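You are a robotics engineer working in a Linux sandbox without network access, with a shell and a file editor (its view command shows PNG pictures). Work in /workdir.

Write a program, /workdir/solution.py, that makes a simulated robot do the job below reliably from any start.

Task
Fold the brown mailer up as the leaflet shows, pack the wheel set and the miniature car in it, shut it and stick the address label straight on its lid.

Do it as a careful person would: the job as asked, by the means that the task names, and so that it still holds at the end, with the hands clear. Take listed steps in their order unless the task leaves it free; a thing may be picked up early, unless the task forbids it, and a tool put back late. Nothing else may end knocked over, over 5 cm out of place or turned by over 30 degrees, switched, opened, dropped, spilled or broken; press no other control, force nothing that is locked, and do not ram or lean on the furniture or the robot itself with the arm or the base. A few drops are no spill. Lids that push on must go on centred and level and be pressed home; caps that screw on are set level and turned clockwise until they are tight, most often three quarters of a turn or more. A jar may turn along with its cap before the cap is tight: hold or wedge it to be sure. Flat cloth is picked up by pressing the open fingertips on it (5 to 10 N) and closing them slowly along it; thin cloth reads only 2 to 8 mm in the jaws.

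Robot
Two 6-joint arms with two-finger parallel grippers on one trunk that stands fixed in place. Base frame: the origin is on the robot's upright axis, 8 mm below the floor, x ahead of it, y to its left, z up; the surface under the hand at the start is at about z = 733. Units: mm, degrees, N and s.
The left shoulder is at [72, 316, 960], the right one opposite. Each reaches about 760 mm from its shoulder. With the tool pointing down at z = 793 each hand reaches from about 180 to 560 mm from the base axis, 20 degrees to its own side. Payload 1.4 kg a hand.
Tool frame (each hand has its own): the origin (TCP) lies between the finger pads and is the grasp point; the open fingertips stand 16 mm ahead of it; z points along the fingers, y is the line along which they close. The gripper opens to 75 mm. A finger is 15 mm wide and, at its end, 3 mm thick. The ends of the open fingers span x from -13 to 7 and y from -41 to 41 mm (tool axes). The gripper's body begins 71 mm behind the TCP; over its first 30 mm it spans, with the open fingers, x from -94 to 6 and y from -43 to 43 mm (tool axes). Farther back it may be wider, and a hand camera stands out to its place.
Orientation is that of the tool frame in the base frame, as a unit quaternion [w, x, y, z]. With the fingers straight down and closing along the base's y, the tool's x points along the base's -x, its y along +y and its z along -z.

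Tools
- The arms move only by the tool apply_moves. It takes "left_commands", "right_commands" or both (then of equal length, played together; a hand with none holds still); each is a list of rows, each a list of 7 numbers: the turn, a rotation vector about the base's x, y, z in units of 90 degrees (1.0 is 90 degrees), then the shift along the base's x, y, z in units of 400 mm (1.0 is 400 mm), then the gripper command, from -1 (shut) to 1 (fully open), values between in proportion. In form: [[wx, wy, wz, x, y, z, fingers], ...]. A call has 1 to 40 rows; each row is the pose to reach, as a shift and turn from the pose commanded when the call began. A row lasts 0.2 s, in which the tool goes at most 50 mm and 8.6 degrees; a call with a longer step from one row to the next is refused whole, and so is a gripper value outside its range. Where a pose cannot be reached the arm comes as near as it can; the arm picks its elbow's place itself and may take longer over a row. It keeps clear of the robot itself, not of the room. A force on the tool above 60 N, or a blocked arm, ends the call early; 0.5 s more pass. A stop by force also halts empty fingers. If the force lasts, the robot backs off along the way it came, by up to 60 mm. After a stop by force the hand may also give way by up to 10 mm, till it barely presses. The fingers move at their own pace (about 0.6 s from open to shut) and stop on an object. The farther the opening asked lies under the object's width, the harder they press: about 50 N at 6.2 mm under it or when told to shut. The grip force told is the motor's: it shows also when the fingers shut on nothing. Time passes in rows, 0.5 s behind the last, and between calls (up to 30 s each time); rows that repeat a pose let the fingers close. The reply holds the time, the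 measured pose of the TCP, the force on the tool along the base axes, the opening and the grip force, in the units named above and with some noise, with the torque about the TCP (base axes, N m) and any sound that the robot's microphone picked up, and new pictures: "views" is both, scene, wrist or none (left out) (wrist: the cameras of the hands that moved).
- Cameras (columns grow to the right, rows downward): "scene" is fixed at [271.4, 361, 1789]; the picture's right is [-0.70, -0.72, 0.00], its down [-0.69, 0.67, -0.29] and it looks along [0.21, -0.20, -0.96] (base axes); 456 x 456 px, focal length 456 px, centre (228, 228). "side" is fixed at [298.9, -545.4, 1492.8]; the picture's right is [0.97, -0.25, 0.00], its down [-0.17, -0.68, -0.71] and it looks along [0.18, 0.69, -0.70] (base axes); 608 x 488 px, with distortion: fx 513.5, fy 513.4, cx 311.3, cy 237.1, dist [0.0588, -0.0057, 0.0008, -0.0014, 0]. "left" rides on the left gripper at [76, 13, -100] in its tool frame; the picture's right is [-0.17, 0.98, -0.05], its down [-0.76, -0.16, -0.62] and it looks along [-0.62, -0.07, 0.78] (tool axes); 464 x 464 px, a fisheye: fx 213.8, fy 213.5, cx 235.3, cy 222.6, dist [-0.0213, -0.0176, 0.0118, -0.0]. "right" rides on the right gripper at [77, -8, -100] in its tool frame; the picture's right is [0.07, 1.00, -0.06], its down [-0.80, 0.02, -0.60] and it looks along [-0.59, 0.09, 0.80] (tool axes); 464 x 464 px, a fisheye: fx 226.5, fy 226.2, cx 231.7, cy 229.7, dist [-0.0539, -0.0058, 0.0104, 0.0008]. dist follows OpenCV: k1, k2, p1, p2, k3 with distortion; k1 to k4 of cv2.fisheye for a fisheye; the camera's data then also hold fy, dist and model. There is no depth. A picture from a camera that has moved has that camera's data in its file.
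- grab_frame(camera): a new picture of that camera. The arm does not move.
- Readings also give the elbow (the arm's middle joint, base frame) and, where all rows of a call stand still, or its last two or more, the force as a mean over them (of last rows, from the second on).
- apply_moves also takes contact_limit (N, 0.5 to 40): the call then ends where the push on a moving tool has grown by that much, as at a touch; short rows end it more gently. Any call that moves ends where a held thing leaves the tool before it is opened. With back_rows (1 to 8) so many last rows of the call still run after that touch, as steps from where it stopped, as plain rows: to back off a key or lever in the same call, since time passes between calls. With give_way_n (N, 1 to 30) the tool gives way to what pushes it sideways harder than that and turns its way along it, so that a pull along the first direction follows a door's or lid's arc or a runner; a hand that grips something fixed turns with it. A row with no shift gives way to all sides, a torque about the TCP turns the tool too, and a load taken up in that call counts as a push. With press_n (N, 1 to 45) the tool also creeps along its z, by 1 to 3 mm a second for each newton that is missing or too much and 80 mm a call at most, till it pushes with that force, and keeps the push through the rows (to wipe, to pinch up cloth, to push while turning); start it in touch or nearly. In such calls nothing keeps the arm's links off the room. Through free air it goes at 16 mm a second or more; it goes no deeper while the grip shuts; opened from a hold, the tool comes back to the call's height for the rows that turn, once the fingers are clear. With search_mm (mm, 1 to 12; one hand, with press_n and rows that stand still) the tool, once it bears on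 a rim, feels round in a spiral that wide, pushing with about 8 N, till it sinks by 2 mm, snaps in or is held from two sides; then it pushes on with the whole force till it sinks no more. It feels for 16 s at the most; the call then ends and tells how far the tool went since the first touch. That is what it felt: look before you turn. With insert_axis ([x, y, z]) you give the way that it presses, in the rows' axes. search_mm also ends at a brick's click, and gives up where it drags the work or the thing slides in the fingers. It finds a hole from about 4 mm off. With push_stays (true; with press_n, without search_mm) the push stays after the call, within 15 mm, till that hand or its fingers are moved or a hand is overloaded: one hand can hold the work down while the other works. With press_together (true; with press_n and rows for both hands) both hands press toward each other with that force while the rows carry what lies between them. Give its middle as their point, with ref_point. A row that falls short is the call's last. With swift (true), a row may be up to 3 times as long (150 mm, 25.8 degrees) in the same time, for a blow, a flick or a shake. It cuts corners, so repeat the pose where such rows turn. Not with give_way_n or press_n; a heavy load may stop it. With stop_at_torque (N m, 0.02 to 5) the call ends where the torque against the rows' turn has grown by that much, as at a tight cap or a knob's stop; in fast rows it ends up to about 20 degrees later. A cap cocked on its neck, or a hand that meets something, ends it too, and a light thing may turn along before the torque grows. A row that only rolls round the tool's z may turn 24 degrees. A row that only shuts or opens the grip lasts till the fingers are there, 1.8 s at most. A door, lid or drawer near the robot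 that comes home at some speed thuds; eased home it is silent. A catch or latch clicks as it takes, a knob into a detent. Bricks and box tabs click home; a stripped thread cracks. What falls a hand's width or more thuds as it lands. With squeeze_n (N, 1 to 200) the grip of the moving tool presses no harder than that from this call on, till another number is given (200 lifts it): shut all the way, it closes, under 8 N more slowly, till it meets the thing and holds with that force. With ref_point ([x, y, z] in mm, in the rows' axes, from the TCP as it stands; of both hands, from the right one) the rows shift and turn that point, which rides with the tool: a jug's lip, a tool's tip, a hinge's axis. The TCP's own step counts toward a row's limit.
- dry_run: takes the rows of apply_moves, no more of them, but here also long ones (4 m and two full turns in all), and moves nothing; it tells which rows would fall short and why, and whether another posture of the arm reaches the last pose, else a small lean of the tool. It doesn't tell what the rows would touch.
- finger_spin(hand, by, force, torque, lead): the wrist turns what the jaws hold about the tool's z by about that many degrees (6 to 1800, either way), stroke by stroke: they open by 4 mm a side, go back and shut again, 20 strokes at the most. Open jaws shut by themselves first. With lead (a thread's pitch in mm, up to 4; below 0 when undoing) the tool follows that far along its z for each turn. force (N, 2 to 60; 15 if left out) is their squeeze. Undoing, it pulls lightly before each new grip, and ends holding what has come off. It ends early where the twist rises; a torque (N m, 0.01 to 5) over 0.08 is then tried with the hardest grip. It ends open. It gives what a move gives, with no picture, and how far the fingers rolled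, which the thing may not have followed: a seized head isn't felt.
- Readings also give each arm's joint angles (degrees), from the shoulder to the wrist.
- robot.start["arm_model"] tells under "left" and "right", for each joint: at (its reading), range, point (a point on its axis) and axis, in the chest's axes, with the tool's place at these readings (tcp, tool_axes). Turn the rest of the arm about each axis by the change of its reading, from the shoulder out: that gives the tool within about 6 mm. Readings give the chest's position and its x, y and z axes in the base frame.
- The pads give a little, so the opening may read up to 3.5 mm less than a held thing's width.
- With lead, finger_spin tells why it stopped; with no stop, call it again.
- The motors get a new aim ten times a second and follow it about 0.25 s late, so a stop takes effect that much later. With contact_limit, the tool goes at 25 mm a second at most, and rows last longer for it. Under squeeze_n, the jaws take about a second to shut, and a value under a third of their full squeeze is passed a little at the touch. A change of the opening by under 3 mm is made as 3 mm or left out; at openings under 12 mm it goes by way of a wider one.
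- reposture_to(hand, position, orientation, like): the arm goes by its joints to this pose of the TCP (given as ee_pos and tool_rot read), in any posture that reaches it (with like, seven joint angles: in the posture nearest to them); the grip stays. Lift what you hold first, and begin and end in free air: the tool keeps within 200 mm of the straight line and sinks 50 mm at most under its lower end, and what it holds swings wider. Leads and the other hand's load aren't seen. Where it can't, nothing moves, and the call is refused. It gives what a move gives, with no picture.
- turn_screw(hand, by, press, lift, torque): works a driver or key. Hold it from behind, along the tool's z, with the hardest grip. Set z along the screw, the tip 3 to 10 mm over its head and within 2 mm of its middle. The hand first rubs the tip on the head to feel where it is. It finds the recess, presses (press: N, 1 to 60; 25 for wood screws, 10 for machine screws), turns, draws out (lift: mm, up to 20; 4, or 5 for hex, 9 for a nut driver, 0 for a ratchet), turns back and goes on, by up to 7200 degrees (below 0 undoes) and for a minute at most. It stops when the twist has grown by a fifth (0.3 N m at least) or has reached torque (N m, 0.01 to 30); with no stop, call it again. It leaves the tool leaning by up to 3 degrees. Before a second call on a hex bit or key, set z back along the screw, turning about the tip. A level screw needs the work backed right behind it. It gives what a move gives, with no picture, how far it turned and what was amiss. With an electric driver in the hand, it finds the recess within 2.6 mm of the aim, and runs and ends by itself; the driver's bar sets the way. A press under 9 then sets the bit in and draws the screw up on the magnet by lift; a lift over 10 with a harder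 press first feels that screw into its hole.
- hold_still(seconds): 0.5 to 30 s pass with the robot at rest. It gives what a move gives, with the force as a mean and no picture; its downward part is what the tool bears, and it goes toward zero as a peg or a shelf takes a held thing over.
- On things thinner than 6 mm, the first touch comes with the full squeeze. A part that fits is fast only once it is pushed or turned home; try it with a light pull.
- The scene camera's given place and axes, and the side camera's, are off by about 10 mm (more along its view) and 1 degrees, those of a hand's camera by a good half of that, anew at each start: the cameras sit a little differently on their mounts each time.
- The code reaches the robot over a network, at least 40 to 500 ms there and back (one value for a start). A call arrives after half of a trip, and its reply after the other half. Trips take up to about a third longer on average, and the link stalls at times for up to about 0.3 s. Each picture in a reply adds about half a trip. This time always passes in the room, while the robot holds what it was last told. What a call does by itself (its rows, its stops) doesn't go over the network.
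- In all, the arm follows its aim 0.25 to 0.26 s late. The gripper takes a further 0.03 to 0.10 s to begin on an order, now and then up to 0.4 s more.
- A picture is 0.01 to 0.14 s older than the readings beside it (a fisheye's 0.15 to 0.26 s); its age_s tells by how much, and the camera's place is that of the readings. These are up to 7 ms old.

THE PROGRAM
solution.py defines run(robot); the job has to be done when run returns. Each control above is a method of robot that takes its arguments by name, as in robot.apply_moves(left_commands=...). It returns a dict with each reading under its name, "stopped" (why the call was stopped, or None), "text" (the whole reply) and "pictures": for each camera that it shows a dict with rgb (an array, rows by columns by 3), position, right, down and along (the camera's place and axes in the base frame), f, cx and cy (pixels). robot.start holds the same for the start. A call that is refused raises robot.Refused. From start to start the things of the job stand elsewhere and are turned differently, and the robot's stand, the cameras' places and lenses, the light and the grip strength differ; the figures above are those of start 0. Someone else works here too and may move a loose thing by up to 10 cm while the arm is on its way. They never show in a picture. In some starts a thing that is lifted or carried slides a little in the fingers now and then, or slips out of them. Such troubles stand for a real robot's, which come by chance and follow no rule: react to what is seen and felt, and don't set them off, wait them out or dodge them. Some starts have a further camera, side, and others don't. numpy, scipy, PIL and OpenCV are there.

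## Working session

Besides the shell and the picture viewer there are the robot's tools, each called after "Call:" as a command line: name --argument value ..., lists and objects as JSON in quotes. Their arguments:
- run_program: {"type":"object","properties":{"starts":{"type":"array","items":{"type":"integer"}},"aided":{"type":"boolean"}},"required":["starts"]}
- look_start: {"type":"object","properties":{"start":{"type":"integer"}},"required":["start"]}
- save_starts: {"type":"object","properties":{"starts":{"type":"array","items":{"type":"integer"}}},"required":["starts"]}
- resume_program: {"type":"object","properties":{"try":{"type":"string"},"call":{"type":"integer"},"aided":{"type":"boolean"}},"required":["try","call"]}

Start 0 reads:
t: 0.0
left_ee_pos: [182.9, 528.7, 969.3]
left_tool_rot: [-0.003, -0.001, 1.0, 0.009]
left_contact_force: [-0.4, -0.8, -0.3]
left_torque: [0.0, 0.02, 0.0]
left_grip_width: 75.1
left_grasp_force: 0.0
left_joint angles: [-53.4, 1.9, 0.0, 105.2, 72.2, 90.8, -53.3]
left_elbow: [77.0, 323.0, 1223.9]
right_ee_pos: [271.7, -5.5, 972.4]
right_tool_rot: [-0.003, -0.003, 1.0, 0.003]
right_contact_force: [0.0, 0.6, 1.2]
right_torque: [-0.03, -0.03, -0.02]
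right_grip_width: 75.1
right_grasp_force: 0.0
right_joint angles: [48.9, 26.7, 0.0, 73.4, 80.0, 89.6, 48.6]
right_elbow: [150.9, -195.9, 1195.9]
chest position: [0.2, -0.1, 960.0]
chest axes: [[1.0, 0.0, 0.0], [0.0, 1.0, 0.0], [0.0, 0.0, 1.0]]
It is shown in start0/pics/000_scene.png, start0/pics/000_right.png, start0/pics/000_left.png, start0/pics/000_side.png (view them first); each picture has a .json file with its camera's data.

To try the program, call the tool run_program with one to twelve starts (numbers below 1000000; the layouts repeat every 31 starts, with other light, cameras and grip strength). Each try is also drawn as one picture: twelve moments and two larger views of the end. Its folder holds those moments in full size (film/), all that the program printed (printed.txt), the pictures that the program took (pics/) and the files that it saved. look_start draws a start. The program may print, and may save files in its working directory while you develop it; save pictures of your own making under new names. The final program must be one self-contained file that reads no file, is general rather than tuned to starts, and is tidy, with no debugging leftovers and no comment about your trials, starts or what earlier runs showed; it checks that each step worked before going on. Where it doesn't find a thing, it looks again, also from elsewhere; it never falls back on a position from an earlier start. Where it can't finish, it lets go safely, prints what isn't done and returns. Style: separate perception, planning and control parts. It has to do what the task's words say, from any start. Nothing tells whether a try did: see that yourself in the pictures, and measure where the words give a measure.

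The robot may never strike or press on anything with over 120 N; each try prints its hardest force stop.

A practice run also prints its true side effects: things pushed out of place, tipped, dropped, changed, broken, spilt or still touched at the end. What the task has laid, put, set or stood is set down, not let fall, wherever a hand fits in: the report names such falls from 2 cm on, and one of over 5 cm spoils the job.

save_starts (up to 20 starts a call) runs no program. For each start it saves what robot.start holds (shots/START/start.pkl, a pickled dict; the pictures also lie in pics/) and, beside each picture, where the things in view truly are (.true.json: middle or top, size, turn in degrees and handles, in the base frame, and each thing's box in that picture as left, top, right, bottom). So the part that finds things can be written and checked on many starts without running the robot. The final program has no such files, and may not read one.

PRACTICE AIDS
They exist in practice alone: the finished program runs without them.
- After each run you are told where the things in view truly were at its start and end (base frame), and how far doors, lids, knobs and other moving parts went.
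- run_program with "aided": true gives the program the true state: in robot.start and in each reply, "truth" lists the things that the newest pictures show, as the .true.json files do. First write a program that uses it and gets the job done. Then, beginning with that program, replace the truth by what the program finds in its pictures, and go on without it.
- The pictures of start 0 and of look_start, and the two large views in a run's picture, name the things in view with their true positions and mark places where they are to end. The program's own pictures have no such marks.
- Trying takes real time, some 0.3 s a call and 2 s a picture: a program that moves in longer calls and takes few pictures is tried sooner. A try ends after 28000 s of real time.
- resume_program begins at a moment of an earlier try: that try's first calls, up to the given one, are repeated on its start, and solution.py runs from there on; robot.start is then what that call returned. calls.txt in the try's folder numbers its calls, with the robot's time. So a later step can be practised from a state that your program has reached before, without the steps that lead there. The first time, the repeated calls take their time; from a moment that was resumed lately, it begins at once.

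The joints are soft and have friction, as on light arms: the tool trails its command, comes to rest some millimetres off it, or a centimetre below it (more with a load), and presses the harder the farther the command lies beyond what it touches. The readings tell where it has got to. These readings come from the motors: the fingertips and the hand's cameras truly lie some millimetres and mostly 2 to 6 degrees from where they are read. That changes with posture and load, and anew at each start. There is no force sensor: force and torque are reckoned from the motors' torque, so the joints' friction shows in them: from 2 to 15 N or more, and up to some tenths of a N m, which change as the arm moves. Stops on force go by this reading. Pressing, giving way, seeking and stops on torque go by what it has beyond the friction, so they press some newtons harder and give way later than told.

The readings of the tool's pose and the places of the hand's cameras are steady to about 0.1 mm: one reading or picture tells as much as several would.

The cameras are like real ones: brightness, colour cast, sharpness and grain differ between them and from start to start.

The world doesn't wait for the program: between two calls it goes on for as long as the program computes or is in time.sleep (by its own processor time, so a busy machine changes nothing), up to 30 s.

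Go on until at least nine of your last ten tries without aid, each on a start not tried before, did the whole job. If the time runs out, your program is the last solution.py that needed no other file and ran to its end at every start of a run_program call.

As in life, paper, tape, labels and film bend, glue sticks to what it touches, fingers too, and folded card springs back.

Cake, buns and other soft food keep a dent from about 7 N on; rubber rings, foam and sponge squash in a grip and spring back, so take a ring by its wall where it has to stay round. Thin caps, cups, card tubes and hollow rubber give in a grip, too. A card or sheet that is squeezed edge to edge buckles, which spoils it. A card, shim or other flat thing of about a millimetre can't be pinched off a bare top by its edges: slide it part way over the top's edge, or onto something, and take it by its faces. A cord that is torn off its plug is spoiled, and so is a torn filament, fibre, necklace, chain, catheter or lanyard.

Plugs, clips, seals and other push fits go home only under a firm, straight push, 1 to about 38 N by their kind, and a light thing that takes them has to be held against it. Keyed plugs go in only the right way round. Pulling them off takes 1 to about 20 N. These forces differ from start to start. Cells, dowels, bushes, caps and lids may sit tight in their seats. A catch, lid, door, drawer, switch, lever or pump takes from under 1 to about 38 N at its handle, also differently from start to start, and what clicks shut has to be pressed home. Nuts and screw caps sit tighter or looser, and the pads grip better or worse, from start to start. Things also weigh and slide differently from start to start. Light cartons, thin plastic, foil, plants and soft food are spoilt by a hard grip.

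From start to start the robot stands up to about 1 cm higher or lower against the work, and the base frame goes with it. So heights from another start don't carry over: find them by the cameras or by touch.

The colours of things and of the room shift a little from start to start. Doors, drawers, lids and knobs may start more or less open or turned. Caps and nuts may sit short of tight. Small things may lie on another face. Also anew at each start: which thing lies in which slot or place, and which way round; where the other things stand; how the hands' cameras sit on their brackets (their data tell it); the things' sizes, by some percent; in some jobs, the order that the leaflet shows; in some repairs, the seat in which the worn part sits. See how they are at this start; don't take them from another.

```bash
cd /workdir; ls -laR . | head -50; cat start0/pics/*.json; nproc; free -g; python3 -c "import cv2, numpy, scipy; print(cv2.__version__, numpy.__version__, scipy.__version__)"; python3 --version; pip list 2>/dev/null
```

```text
.:
total 16
drwxr-xr-x  4 agent agent 4096 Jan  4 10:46 .
drwxr-xr-x 22 root  root  4096 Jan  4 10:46 ..
drwxr-xr-x  2 agent agent 4096 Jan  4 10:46 pics
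drwxr-xr-x  3 agent agent 4096 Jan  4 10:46 start0

./pics:
total 8
drwxr-xr-x 2 agent agent 4096 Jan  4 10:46 .
drwxr-xr-x 4 agent agent 4096 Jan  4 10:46 ..

./start0:
total 12
drwxr-xr-x 3 agent agent 4096 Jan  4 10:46 .
drwxr-xr-x 4 agent agent 4096 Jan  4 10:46 ..
drwxr-xr-x 2 agent agent 4096 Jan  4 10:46 pics

./start0/pics:
total 1404
drwxr-xr-x 2 agent agent   4096 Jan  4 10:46 .
drwxr-xr-x 3 agent agent   4096 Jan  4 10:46 ..
-rw-r--r-- 1 agent agent    272 Jan  1  1970 000_left.json
-rw-r--r-- 1 agent agent 298468 Jan  1  1970 000_left.png
-rw-r--r-- 1 agent agent    271 Jan  1  1970 000_right.json
-rw-r--r-- 1 agent agent 342496 Jan  1  1970 000_right.png
-rw-r--r-- 1 agent agent    197 Jan  1  1970 000_scene.json
-rw-r--r-- 1 agent agent 335518 Jan  1  1970 000_scene.png
-rw-r--r-- 1 agent agent    275 Jan  1  1970 000_side.json
-rw-r--r-- 1 agent agent 432726 Jan  1  1970 000_side.png
{"position": [107.2, 540.2, 1068.8], "right": [0.1659, 0.9842, 0.0623], "down": [0.7683, -0.1686, 0.6176], "along": [0.6182, -0.0546, -0.7841], "f": 213.8, "cx": 235.3, "cy": 222.6, "fy": 213.5, "dist": [-0.0213, -0.0176, 0.0118, -0.0], "model": "fisheye", "age_s": 0.188}{"position": [195.4, -13.8, 1072.7], "right": [-0.0784, 0.9949, 0.0648], "down": [0.8036, 0.0245, 0.5947], "along": [0.59, 0.0986, -0.8013], "f": 226.5, "cx": 231.7, "cy": 229.7, "fy": 226.2, "dist": [-0.0539, -0.0058, 0.0104, 0.0008], "model": "fisheye", "age_s": 0.214}{"position": [271.4, 361.0, 1789.0], "right": [-0.6959, -0.7182, 0.0], "down": [-0.6867, 0.6654, -0.2926], "along": [0.2102, -0.2036, -0.9562], "f": 455.8, "cx": 228.0, "cy": 228.0, "age_s": 0.105}{"position": [298.9, -545.4, 1492.8], "right": [0.9689, -0.2476, 0.0], "down": [-0.174, -0.6808, -0.7115], "along": [0.1761, 0.6894, -0.7027], "f": 513.5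, "cx": 311.3, "cy": 237.1, "fy": 513.4, "dist": [0.0588, -0.0057, 0.0008, -0.0014, 0], "model": "radial", "age_s": 0.092}2
               total        used        free      shared  buff/cache   available
Mem:               3           0           3           0           0           3
Swap:              0           0           0
4.12.0 2.3.5 1.16.1
Python 3.13.15
```

View /workdir/start0/pics/000_scene.png

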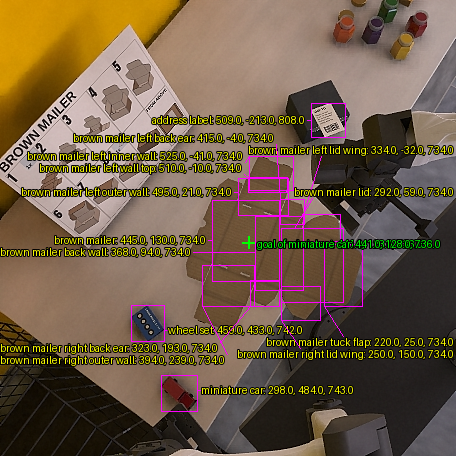

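View /workdir/start0/pics/000_right.png

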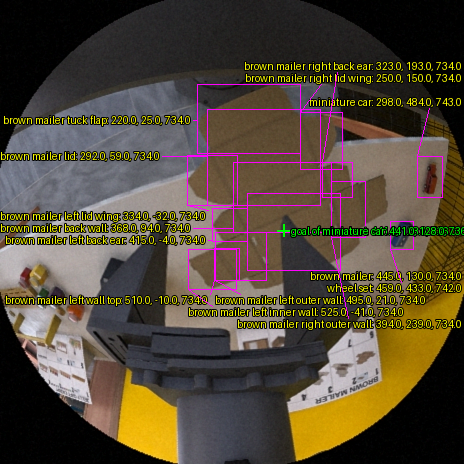

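View /workdir/start0/pics/000_left.png

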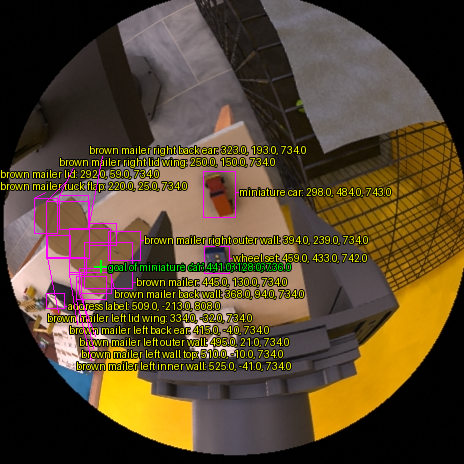

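View /workdir/start0/pics/000_side.png

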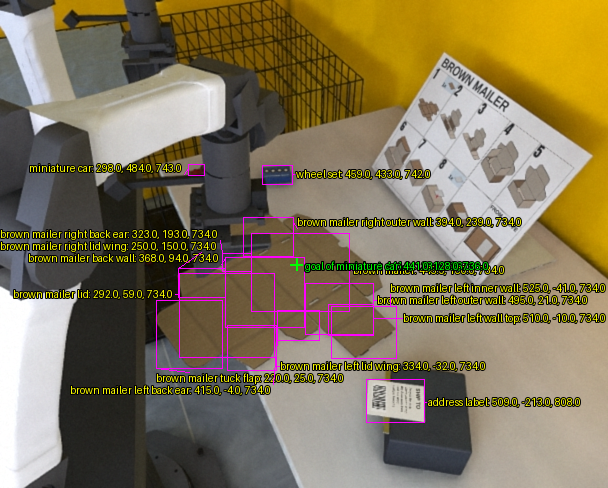

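Call:
save_starts --starts '[0,1,2,3,4,5,6,7,8,9,10,11,12,13,14,15,16,17,18,19]'

```text
shots/0: start.pkl, pics/000_scene.true.json, pics/000_right.true.json, pics/000_left.true.json, pics/000_side.true.json
shots/1: start.pkl, pics/000_scene.true.json, pics/000_right.true.json, pics/000_left.true.json, pics/000_side.true.json
shots/2: start.pkl, pics/000_scene.true.json, pics/000_right.true.json, pics/000_left.true.json, pics/000_side.true.json
shots/3: start.pkl, pics/000_scene.true.json, pics/000_right.true.json, pics/000_left.true.json, pics/000_side.true.json
shots/4: start.pkl, pics/000_scene.true.json, pics/000_right.true.json, pics/000_left.true.json, pics/000_side.true.json
shots/5: start.pkl, pics/000_scene.true.json, pics/000_right.true.json, pics/000_left.true.json, pics/000_side.true.json
shots/6: start.pkl, pics/000_scene.true.json, pics/000_right.true.json, pics/000_left.true.json, pics/000_side.true.json
shots/7: start.pkl, pics/000_scene.true.json, pics/000_right.true.json, pics/000_left.true.json, pics/000_side.true.json
shots/8: start.pkl, pics/000_scene.true.json, pics/000_right.true.json, pics/000_left.true.json, pics/000_side.true.json
shots/9: start.pkl, pics/000_scene.true.json, pics/000_right.true.json, pics/000_left.true.json, pics/000_side.true.json
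shots/10: start.pkl, pics/000_scene.true.json, pics/000_right.true.json, pics/000_left.true.json, pics/000_side.true.json
shots/11: start.pkl, pics/000_scene.true.json, pics/000_right.true.json, pics/000_left.true.json, pics/000_side.true.json
shots/12: start.pkl, pics/000_scene.true.json, pics/000_right.true.json, pics/000_left.true.json, pics/000_side.true.json
shots/13: start.pkl, pics/000_scene.true.json, pics/000_right.true.json, pics/000_left.true.json, pics/000_side.true.json
shots/14: start.pkl, pics/000_scene.true.json, pics/000_right.true.json, pics/000_left.true.json, pics/000_side.true.json
shots/15: start.pkl, pics/000_scene.true.json, pics/000_right.true.json, pics/000_left.true.json, pics/000_side.true.json
shots/16: start.pkl, pics/000_scene.true.json, pics/000_right.true.json, pics/000_left.true.json, pics/000_side.true.json
shots/17: start.pkl, pics/000_scene.true.json, pics/000_right.true.json, pics/000_left.true.json, pics/000_side.true.json
shots/18: start.pkl, pics/000_scene.true.json, pics/000_right.true.json, pics/000_left.true.json, pics/000_side.true.json
shots/19: start.pkl, pics/000_scene.true.json, pics/000_right.true.json, pics/000_left.true.json, pics/000_side.true.json
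```

```bash
cd /workdir; ls -R shots/0; cat shots/0/pics/000_scene.true.json; echo; python3 -c "
import pickle
d=pickle.load(open('shots/0/start.pkl','rb'))
for k,v in d.items():
    if k=='pictures':
        for c,p in v.items(): print(c,{a:(b if a!='rgb' else b.shape) for a,b in p.items()})
    else: print(k,':',v)
"
```

```text
shots/0:
pics
start.pkl

shots/0/pics:
000_left.json
000_left.png
000_left.true.json
000_right.json
000_right.png
000_right.true.json
000_scene.json
000_scene.png
000_scene.true.json
000_side.json
000_side.png
000_side.true.json
{"time_s": 0.0, "things": [{"name": "brown mailer", "centre": [445.0, 130.0, 734.0], "size": [176.0, 107.0, 3.0], "yaw": 115.0, "tilt": 0, "foot_top_z": [733.0, 736.0], "box": [212, 200, 279, 281]}, {"name": "wheel set", "centre": [459.0, 433.0, 742.0], "size": [67.0, 44.0, 19.0], "yaw": 173.0, "tilt": 0, "foot_top_z": [733.0, 751.0], "box": [131, 305, 164, 341]}, {"name": "brown mailer inside", "top": [441.0, 128.0, 736.0], "size": [132.0, 80.0], "yaw": 115.0}, {"name": "miniature car", "centre": [298.0, 484.0, 743.0], "size": [78.0, 33.0, 21.0], "yaw": -175.0, "tilt": 0, "foot_top_z": [733.0, 753.0], "box": [161, 375, 197, 411]}, {"name": "address label", "centre": [509.0, -213.0, 808.0], "size": [54.0, 80.0, 0.0], "yaw": -112.0, "tilt": 0, "foot_top_z": [807.0, 808.0], "box": [311, 103, 345, 137]}, {"name": "brown mailer tuck flap", "centre": [220.0, 25.0, 734.0], "handles": [[202.0, 17.0, 734.0]], "moves": "turns", "axis": [-0.42, 0.91, 0.0], "pivot": [245.0, 37.0, 734.0], "now": -0.0, "shut_open": [90.0, 0.0], "box": [324, 244, 362, 306]}, {"name": "brown mailer left lid wing", "centre": [334.0, -32.0, 734.0], "handles": [[334.0, -57.0, 734.0]], "moves": "turns", "axis": [-0.91, -0.42, 0.0], "pivot": [326.0, -10.0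, 734.0], "now": 0.0, "shut_open": [90.0, 0.0], "box": [303, 214, 340, 241]}, {"name": "brown mailer lid", "centre": [292.0, 59.0, 734.0], "moves": "turns", "axis": [-0.42, 0.91, 0.0], "pivot": [339.0, 81.0, 734.0], "now": -0.0, "shut_open": [90.0, 0.0], "box": [281, 228, 343, 302]}, {"name": "brown mailer back wall", "centre": [368.0, 94.0, 734.0], "moves": "turns", "axis": [-0.42, 0.91, 0.0], "pivot": [396.0, 108.0, 734.0], "now": -0.0, "shut_open": [90.0, 0.0], "box": [255, 216, 303, 290]}, {"name": "brown mailer left back ear", "centre": [415.0, -4.0, 734.0], "handles": [[426.0, -18.0, 734.0]], "moves": "turns", "axis": [-0.91, -0.42, 0.0], "pivot": [403.0, 17.0, 734.0], "now": 0.0, "shut_open": [90.0, 0.0], "box": [280, 199, 304, 224]}, {"name": "brown mailer right lid wing", "centre": [250.0, 150.0, 734.0], "handles": [[231.0, 166.0, 734.0]], "moves": "turns", "axis": [0.91, 0.42, 0.0], "pivot": [261.0, 130.0, 734.0], "now": 0.0, "shut_open": [90.0, 0.0], "box": [281, 286, 320, 320]}, {"name": "brown mailer right back ear", "centre": [323.0, 193.0, 734.0], "handles": [[319.0, 211.0, 734.0]], "moves": "turns", "axis": [0.91, 0.42, 0.0], "pivot": [331.0, 171.0, 734.0], "now": 0.0, "shut_open": [90.0, 0.0], "box": [250, 280, 279, 306]}, {"name": "brown mailer left outer wall", "centre": [495.0, 21.0, 734.0], "moves": "turns", "axis": [-0.91, -0.42, 0.0], "pivot": [482.0, 50.0, 734.0], "now": -0.0, "shut_open": [90.0, 0.0], "box": [238, 178, 288, 215]}, {"name": "brown mailer left wall top", "centre": [510.0, -10.0, 734.0], "moves": "turns", "axis": [-0.91, -0.42, 0.0], "pivot": [509.0, -7.0, 734.0], "now": 0.0, "shut_open": [90.0, 0.0], "box": [248, 177, 287, 192]}, {"name": "brown mailer left inner wall", "centre": [525.0, -41.0, 734.0], "handles": [[534.0, -62.0, 734.0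]], "moves": "turns", "axis": [-0.91, -0.42, 0.0], "pivot": [512.0, -13.0, 734.0], "now": 0.0, "shut_open": [90.0, 0.0], "box": [249, 156, 293, 190]}, {"name": "brown mailer right outer wall", "centre": [394.0, 239.0, 734.0], "moves": "turns", "axis": [0.91, 0.42, 0.0], "pivot": [408.0, 210.0, 734.0], "now": -0.0, "shut_open": [90.0, 0.0], "box": [202, 265, 254, 306]}]}
stopped : None
text : t: 0.0
left_ee_pos: [182.9, 528.7, 969.3]
left_tool_rot: [-0.003, -0.001, 1.0, 0.009]
left_contact_force: [-0.4, -0.8, -0.3]
left_torque: [0.0, 0.02, 0.0]
left_grip_width: 75.1
left_grasp_force: 0.0
left_joint angles: [-53.4, 1.9, 0.0, 105.2, 72.2, 90.8, -53.3]
left_elbow: [77.0, 323.0, 1223.9]
right_ee_pos: [271.7, -5.5, 972.4]
right_tool_rot: [-0.003, -0.003, 1.0, 0.003]
right_contact_force: [0.0, 0.6, 1.2]
right_torque: [-0.03, -0.03, -0.02]
right_grip_width: 75.1
right_grasp_force: 0.0
right_joint angles: [48.9, 26.7, 0.0, 73.4, 80.0, 89.6, 48.6]
right_elbow: [150.9, -195.9, 1195.9]
chest position: [0.2, -0.1, 960.0]
chest axes: [[1.0, 0.0, 0.0], [0.0, 1.0, 0.0], [0.0, 0.0, 1.0]]
t : 0.0
left_ee_pos : [182.9, 528.7, 969.3]
left_tool_rot : [-0.003, -0.001, 1.0, 0.009]
left_contact_force : [-0.4, -0.8, -0.3]
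left_torque : [0.0, 0.02, 0.0]
left_grip_width : 75.1
left_grasp_force : 0.0
left_joint angles : [-53.4, 1.9, 0.0, 105.2, 72.2, 90.8, -53.3]
left_elbow : [77.0, 323.0, 1223.9]
right_ee_pos : [271.7, -5.5, 972.4]
right_tool_rot : [-0.003, -0.003, 1.0, 0.003]
right_contact_force : [0.0, 0.6, 1.2]
right_torque : [-0.03, -0.03, -0.02]
right_grip_width : 75.1
right_grasp_force : 0.0
right_joint angles : [48.9, 26.7, 0.0, 73.4, 80.0, 89.6, 48.6]
right_elbow : [150.9, -195.9, 1195.9]
chest position : [0.2, -0.1, 960.0]
chest axes : [[1.0, 0.0, 0.0], [0.0, 1.0, 0.0], [0.0, 0.0, 1.0]]
scene {'position': array([ 271.4,  361. , 1789. ]), 'right': array([-0.6959, -0.7182,  0.    ]), 'down': array([-0.6867,  0.6654, -0.2926]), 'along': array([ 0.2102, -0.2036, -0.9562]), 'f': 455.8, 'cx': 228.0, 'cy': 228.0, 'age_s': 0.105, 'rgb': (456, 456, 3)}
right {'position': array([ 195.4,  -13.8, 1072.7]), 'right': array([-0.0784,  0.9949,  0.0648]), 'down': array([0.8036, 0.0245, 0.5947]), 'along': array([ 0.59  ,  0.0986, -0.8013]), 'f': 226.5, 'cx': 231.7, 'cy': 229.7, 'fy': 226.2, 'dist': array([-0.0539, -0.0058,  0.0104,  0.0008]), 'model': 'fisheye', 'age_s': 0.214, 'rgb': (464, 464, 3)}
left {'position': array([ 107.2,  540.2, 1068.8]), 'right': array([0.1659, 0.9842, 0.0623]), 'down': array([ 0.7683, -0.1686,  0.6176]), 'along': array([ 0.6182, -0.0546, -0.7841]), 'f': 213.8, 'cx': 235.3, 'cy': 222.6, 'fy': 213.5, 'dist': array([-0.0213, -0.0176,  0.0118, -0.    ]), 'model': 'fisheye', 'age_s': 0.188, 'rgb': (464, 464, 3)}
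side {'position': array([ 298.9, -545.4, 1492.8]), 'right': array([ 0.9689, -0.2476,  0.    ]), 'down': array([-0.174 , -0.6808, -0.7115]), 'along': array([ 0.1761,  0.6894, -0.7027]), 'f': 513.5, 'cx': 311.3, 'cy': 237.1, 'fy': 513.4, 'dist': array([ 0.0588, -0.0057,  0.0008, -0.0014,  0.    ]), 'model': 'radial', 'age_s': 0.092, 'rgb': (488, 608, 3)}
arm_model : {'left': {'at': [-53.44, 1.87, 0.0, 105.22, 72.25, 90.82, -53.32], 'range': [[-148.0, 173.0], [-88.0, 118.0], [0.0, 0.0], [2.0, 175.0], [-88.0, 88.0], [2.0, 178.0], [-118.0, 118.0]], 'point': [[60.0, 300.0, -40.9], [71.9, 316.0, 0.0], [71.9, 316.0, 0.0], [77.1, 323.0, 263.9], [227.1, 525.2, 249.2], [251.1, 557.7, 175.7], [227.4, 526.6, 139.9]], 'axis': [[0.0, 0.0, -1.0], [-0.8032, 0.5957, 0.0], [0.0, 0.0, 0.0], [-0.8032, 0.5957, 0.0], [-0.8032, 0.5957, 0.0], [0.5957, 0.8032, 0.0115], [0.0047, -0.0178, 0.9998]], 'slides': [False, False, False, False, False, False, False], 'tcp': [182.8, 528.8, 9.1], 'tool_axes': [[-1.0, -0.0021, 0.0047], [-0.002, 0.9998, 0.0178], [-0.0047, 0.0178, -0.9998]]}, 'right': {'at': [48.89, 26.66, 0.0, 73.37, 79.95, 89.56, 48.57], 'range': [[-148.0, 173.0], [-88.0, 118.0], [0.0, 0.0], [2.0, 175.0], [-88.0, 88.0], [2.0, 178.0], [-118.0, 118.0]], 'point': [[60.0, -300.0, -40.9], [73.1, -284.9, 0.0], [73.1, -284.9, 0.0], [151.0, -195.7, 235.9], [316.5, -6.0, 252.3], [342.5, 23.7, 178.4], [316.4, -5.9, 143.0]], 'axis': [[0.0, 0.0, 1.0], [-0.7534, 0.6576, 0.0], [0.0, 0.0, 0.0], [-0.7534, 0.6576, 0.0], [-0.7534, 0.6576, 0.0], [-0.6576, -0.7534, -0.0002], [-0.0057, 0.0052, -1.0]], 'slides': [False, False, False, False, False, False, False], 'tcp': [271.6, -5.4, 12.3], 'tool_axes': [[-1.0, -0.0056, 0.0056], [-0.0056, 1.0, 0.0053], [-0.0057, 0.0052, -1.0]]}}
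```

Call:
save_starts --starts '[20,21,22,23,24,25,26,27,28,29,30,31,32,33,34,35,36,37,38,39]'

```text
shots/20: start.pkl, pics/000_scene.true.json, pics/000_right.true.json, pics/000_left.true.json, pics/000_side.true.json
shots/21: start.pkl, pics/000_scene.true.json, pics/000_right.true.json, pics/000_left.true.json, pics/000_side.true.json
shots/22: start.pkl, pics/000_scene.true.json, pics/000_right.true.json, pics/000_left.true.json, pics/000_side.true.json
shots/23: start.pkl, pics/000_scene.true.json, pics/000_right.true.json, pics/000_left.true.json, pics/000_side.true.json
shots/24: start.pkl, pics/000_scene.true.json, pics/000_right.true.json, pics/000_left.true.json, pics/000_side.true.json
shots/25: start.pkl, pics/000_scene.true.json, pics/000_right.true.json, pics/000_left.true.json, pics/000_side.true.json
shots/26: start.pkl, pics/000_scene.true.json, pics/000_right.true.json, pics/000_left.true.json, pics/000_side.true.json
shots/27: start.pkl, pics/000_scene.true.json, pics/000_right.true.json, pics/000_left.true.json, pics/000_side.true.json
shots/28: start.pkl, pics/000_scene.true.json, pics/000_right.true.json, pics/000_left.true.json, pics/000_side.true.json
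shots/29: start.pkl, pics/000_scene.true.json, pics/000_right.true.json, pics/000_left.true.json, pics/000_side.true.json
shots/30: start.pkl, pics/000_scene.true.json, pics/000_right.true.json, pics/000_left.true.json, pics/000_side.true.json
shots/31: start.pkl, pics/000_scene.true.json, pics/000_right.true.json, pics/000_left.true.json, pics/000_side.true.json
shots/32: start.pkl, pics/000_scene.true.json, pics/000_right.true.json, pics/000_left.true.json, pics/000_side.true.json
shots/33: start.pkl, pics/000_scene.true.json, pics/000_right.true.json, pics/000_left.true.json, pics/000_side.true.json
shots/34: start.pkl, pics/000_scene.true.json, pics/000_right.true.json, pics/000_left.true.json, pics/000_side.true.json
shots/35: start.pkl, pics/000_scene.true.json, pics/000_right.true.json, pics/000_left.true.json, pics/000_side.true.json
shots/36: start.pkl, pics/000_scene.true.json, pics/000_right.true.json, pics/000_left.true.json, pics/000_side.true.json
shots/37: start.pkl, pics/000_scene.true.json, pics/000_right.true.json, pics/000_left.true.json, pics/000_side.true.json
shots/38: start.pkl, pics/000_scene.true.json, pics/000_right.true.json, pics/000_left.true.json, pics/000_side.true.json
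shots/39: start.pkl, pics/000_scene.true.json, pics/000_right.true.json, pics/000_left.true.json, pics/000_side.true.json
```

```bash
cd /workdir; mkdir -p tools v; cat > tools/mont.py <<'E'
import sys, cv2, numpy as np
def mont(files, cols, scale=1.0, labels=None):
    ims=[cv2.imread(f) if isinstance(f,str) else f for f in files]
    ims=[cv2.resize(i,None,fx=scale,fy=scale,interpolation=cv2.INTER_CUBIC if scale>1 else cv2.INTER_AREA) for i in ims]
    h=max(i.shape[0] for i in ims); w=max(i.shape[1] for i in ims)
    rows=(len(ims)+cols-1)//cols
    out=np.zeros((rows*h,cols*w,3),np.uint8)
    for k,i in enumerate(ims):
        r,c=divmod(k,cols); out[r*h:r*h+i.shape[0],c*w:c*w+i.shape[1]]=i
        if labels: cv2.putText(out,str(labels[k]),(c*w+4,r*h+16),0,0.55,(0,255,0),2)
    return out
if __name__=='__main__':
    o,cols,scale=sys.argv[1],int(sys.argv[2]),float(sys.argv[3])
    fs=sys.argv[4:]
    cv2.imwrite(o,mont(fs,cols,scale,[f.split('/')[-1][:-4] if not f.startswith('shots') else f.split('/')[1] for f in fs]))
E
python3 tools/mont.py v/a.png 4 1 $(for i in 0 1 2 3 4 5 6 7 8 9 10 11; do echo shots/$i/pics/000_scene.png; done)
python3 -c "
import cv2
i=cv2.imread('shots/0/pics/000_side.png')[40:280,365:600]
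cv2.imwrite('v/b.png',cv2.resize(i,None,fx=4.5,fy=4.5,interpolation=cv2.INTER_CUBIC))
i=cv2.imread('shots/0/pics/000_scene.png')[130:370,150:390]
cv2.imwrite('v/c.png',cv2.resize(i,None,fx=4,fy=4,interpolation=cv2.INTER_CUBIC))
"
python3 - <<'E'
import json,glob,pickle
for s in range(40):
    T={}
    for f in glob.glob(f'/workdir/shots/{s}/pics/*.true.json'):
        for t in json.load(open(f))['things']: T[t['name']]=t
    d=pickle.load(open(f'/workdir/shots/{s}/start.pkl','rb'))
    def f(n):
        t=T.get(n)
        return '-' if not t else '%s %s %d'%([int(x) for x in t['centre']],[int(x) for x in t['size']],t['yaw'])
    print(s,f('brown mailer'),'| W',f('wheel set'),'| C',f('miniature car'),'| L',f('address label'),len(T))
print(sorted(T))
E
```

```text
0 [445, 130, 734] [176, 107, 3] 115 | W [459, 433, 742] [67, 44, 19] 173 | C [298, 484, 743] [78, 33, 21] -175 | L [509, -213, 808] [54, 80, 0] -112 16
1 [363, 183, 727] [176, 107, 3] 138 | W [241, 414, 734] [68, 44, 17] 87 | C [379, 397, 735] [70, 30, 19] -36 | L [514, -137, 801] [54, 80, 0] -84 16
2 [394, 108, 736] [176, 107, 3] -122 | W [490, 399, 744] [66, 43, 19] -89 | C [362, 407, 744] [74, 32, 20] 138 | L [482, -283, 809] [54, 80, 0] -48 16
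3 [505, -25, 730] [176, 107, 3] 13 | W [537, 382, 737] [66, 43, 18] -73 | C [674, 226, 738] [71, 30, 19] -24 | L [567, -339, 804] [54, 80, 0] -70 16
4 [443, -83, 720] [176, 107, 3] 84 | W [380, 141, 727] [66, 44, 17] -25 | C [541, 326, 728] [70, 30, 19] 157 | L [382, -356, 794] [54, 80, 0] -125 16
5 [388, 44, 722] [176, 107, 3] -102 | W [570, 194, 730] [70, 46, 19] -36 | C [314, 295, 730] [72, 31, 19] -91 | L [550, -240, 796] [54, 80, 0] -88 16
6 [502, -43, 728] [176, 107, 3] 12 | W [430, 364, 735] [71, 47, 18] -134 | C [316, 298, 736] [73, 31, 20] -117 | L [560, -313, 801] [54, 80, 0] -107 16
7 [486, 136, 719] [176, 107, 3] -70 | W [420, 431, 726] [70, 46, 17] -83 | C [621, 386, 729] [80, 34, 21] -155 | L [699, -38, 793] [54, 80, 0] -77 16
8 [442, -12, 719] [176, 107, 3] -100 | W [705, 207, 727] [68, 45, 18] -59 | C [430, 376, 728] [72, 31, 19] 141 | L [439, -373, 793] [54, 80, 0] -86 16
9 [429, 7, 728] [176, 107, 3] -118 | W [565, 249, 736] [72, 48, 19] 174 | C [377, 277, 737] [73, 31, 20] 66 | L [524, -388, 802] [54, 80, 0] -67 16
10 [396, -80, 716] [176, 107, 3] -57 | W [470, 171, 724] [73, 48, 18] 60 | C [594, 277, 725] [74, 32, 20] -48 | L [545, -347, 790] [54, 80, 0] -119 16
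11 [360, -154, 720] [176, 107, 3] -109 | W [396, 145, 728] [74, 49, 18] 57 | C [509, 190, 729] [76, 32, 20] -18 | L [409, -500, 794] [54, 80, 0] -131 16
12 [364, 28, 731] [176, 107, 3] -102 | W [583, 152, 739] [69, 45, 18] 135 | C [521, 295, 739] [74, 32, 20] 24 | L [413, -444, 805] [54, 80, 0] -90 16
13 [559, 182, 733] [176, 107, 3] 76 | W [706, 406, 740] [65, 43, 18] -8 | C [394, 456, 740] [70, 30, 19] 45 | L [549, -189, 806] [54, 80, 0] -86 16
14 [472, 39, 736] [176, 107, 3] 95 | W [547, 334, 743] [71, 46, 17] -2 | C [265, 401, 745] [77, 33, 21] 156 | L [510, -289, 810] [54, 80, 0] -52 16
15 [425, 127, 728] [176, 107, 3] -52 | W [589, 448, 735] [70, 46, 17] -33 | C [354, 407, 737] [79, 34, 21] 24 | L [516, -210, 802] [54, 80, 0] -79 16
16 [341, -96, 727] [176, 107, 3] -107 | W [421, 283, 734] [74, 49, 18] -32 | C [472, 126, 736] [78, 33, 21] -130 | L [402, -372, 800] [54, 80, 0] -72 16
17 [489, -57, 732] [176, 107, 3] 47 | W [468, 274, 739] [70, 46, 17] -106 | C [522, 161, 742] [80, 34, 21] 103 | L [579, -485, 806] [54, 80, 0] -102 16
18 [426, 41, 731] [176, 107, 3] -85 | W [647, 199, 738] [70, 46, 17] -141 | C [641, 394, 740] [78, 33, 21] 3 | L [585, -258, 805] [54, 80, 0] -67 16
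19 [366, -92, 732] [176, 107, 3] -75 | W [377, 192, 740] [73, 48, 19] -88 | C [277, 224, 740] [73, 31, 19] 96 | L [364, -383, 806] [54, 80, 0] -122 16
20 [491, -28, 736] [176, 107, 3] -40 | W [522, 263, 743] [69, 46, 17] 92 | C [461, 190, 745] [81, 34, 22] -33 | L [478, -405, 809] [54, 80, 0] -135 16
21 [554, 22, 735] [176, 107, 3] 130 | W [403, 402, 742] [71, 46, 17] 26 | C [516, 338, 744] [73, 31, 20] -58 | L [417, -280, 809] [54, 80, 0] -103 16
22 [398, 82, 733] [176, 107, 3] -118 | W [363, 303, 741] [66, 44, 18] 92 | C [436, 453, 742] [78, 33, 21] 50 | L [415, -287, 807] [54, 80, 0] -106 16
23 [291, 31, 719] [176, 107, 3] -87 | W [435, 450, 726] [71, 46, 18] -43 | C [356, 327, 727] [72, 31, 19] 85 | L [420, -295, 792] [54, 80, 0] -80 16
24 [381, 20, 735] [176, 107, 3] 162 | W [526, 185, 743] [71, 47, 18] 81 | C [409, 296, 743] [70, 30, 19] 40 | L [385, -403, 809] [54, 80, 0] -96 16
25 [425, -39, 719] [176, 107, 3] -116 | W [595, 215, 727] [69, 45, 19] -139 | C [470, 261, 728] [77, 33, 21] -164 | L [330, -469, 793] [54, 80, 0] -96 16
26 [497, 304, 719] [176, 107, 3] 127 | W [420, 551, 726] [75, 49, 18] 60 | C [322, 513, 727] [70, 30, 19] -117 | L [648, -175, 793] [54, 80, 0] -115 16
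27 [339, 9, 732] [176, 107, 3] -112 | W [541, 217, 739] [70, 46, 17] 63 | C [354, 259, 741] [79, 34, 21] 146 | L [435, -402, 806] [54, 80, 0] -131 16
28 [483, 93, 720] [176, 107, 3] -168 | W [367, 301, 727] [75, 49, 17] 179 | C [494, 321, 729] [80, 34, 22] 42 | L [555, -312, 793] [54, 80, 0] -89 16
29 [428, 20, 720] [176, 107, 3] 118 | W [550, 220, 727] [75, 50, 17] -86 | C [306, 269, 729] [75, 32, 20] 83 | L [289, -434, 794] [54, 80, 0] -103 16
30 [456, -43, 724] [176, 107, 3] 44 | W [486, 219, 731] [71, 47, 18] -127 | C [733, 166, 733] [79, 34, 21] -135 | L [346, -408, 797] [54, 80, 0] -92 16
31 [445, 130, 734] [176, 107, 3] 115 | W [459, 433, 742] [67, 44, 19] 173 | C [298, 484, 743] [78, 33, 21] -175 | L [509, -213, 808] [54, 80, 0] -112 16
32 [363, 183, 727] [176, 107, 3] 138 | W [241, 414, 734] [68, 44, 17] 87 | C [379, 397, 735] [70, 30, 19] -36 | L [514, -137, 801] [54, 80, 0] -84 16
33 [394, 108, 736] [176, 107, 3] -122 | W [490, 399, 744] [66, 43, 19] -89 | C [362, 407, 744] [74, 32, 20] 138 | L [482, -283, 809] [54, 80, 0] -48 16
34 [505, -25, 730] [176, 107, 3] 13 | W [537, 382, 737] [66, 43, 18] -73 | C [674, 226, 738] [71, 30, 19] -24 | L [567, -339, 804] [54, 80, 0] -70 16
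35 [443, -83, 720] [176, 107, 3] 84 | W [380, 142, 727] [66, 44, 17] -25 | C [541, 326, 728] [70, 30, 19] 157 | L [382, -356, 794] [54, 80, 0] -125 16
36 [388, 44, 722] [176, 107, 3] -102 | W [570, 194, 730] [70, 46, 19] -36 | C [314, 295, 730] [72, 31, 19] -91 | L [550, -240, 796] [54, 80, 0] -88 16
37 [502, -43, 728] [176, 107, 3] 12 | W [430, 364, 735] [71, 47, 18] -134 | C [316, 298, 736] [73, 31, 20] -117 | L [560, -313, 801] [54, 80, 0] -107 16
38 [486, 136, 719] [176, 107, 3] -70 | W [420, 431, 726] [70, 46, 17] -83 | C [621, 386, 729] [80, 34, 21] -155 | L [699, -38, 793] [54, 80, 0] -77 16
39 [442, -12, 719] [176, 107, 3] -100 | W [705, 207, 727] [68, 45, 18] -59 | C [430, 376, 728] [72, 31, 19] 141 | L [440, -373, 793] [54, 80, 0] -86 16
['address label', 'brown mailer', 'brown mailer back wall', 'brown mailer front wall', 'brown mailer inside', 'brown mailer left front ear', 'brown mailer left inner wall', 'brown mailer left outer wall', 'brown mailer left wall top', 'brown mailer right back ear', 'brown mailer right front ear', 'brown mailer right inner wall', 'brown mailer right outer wall', 'brown mailer right wall top', 'miniature car', 'wheel set']
```

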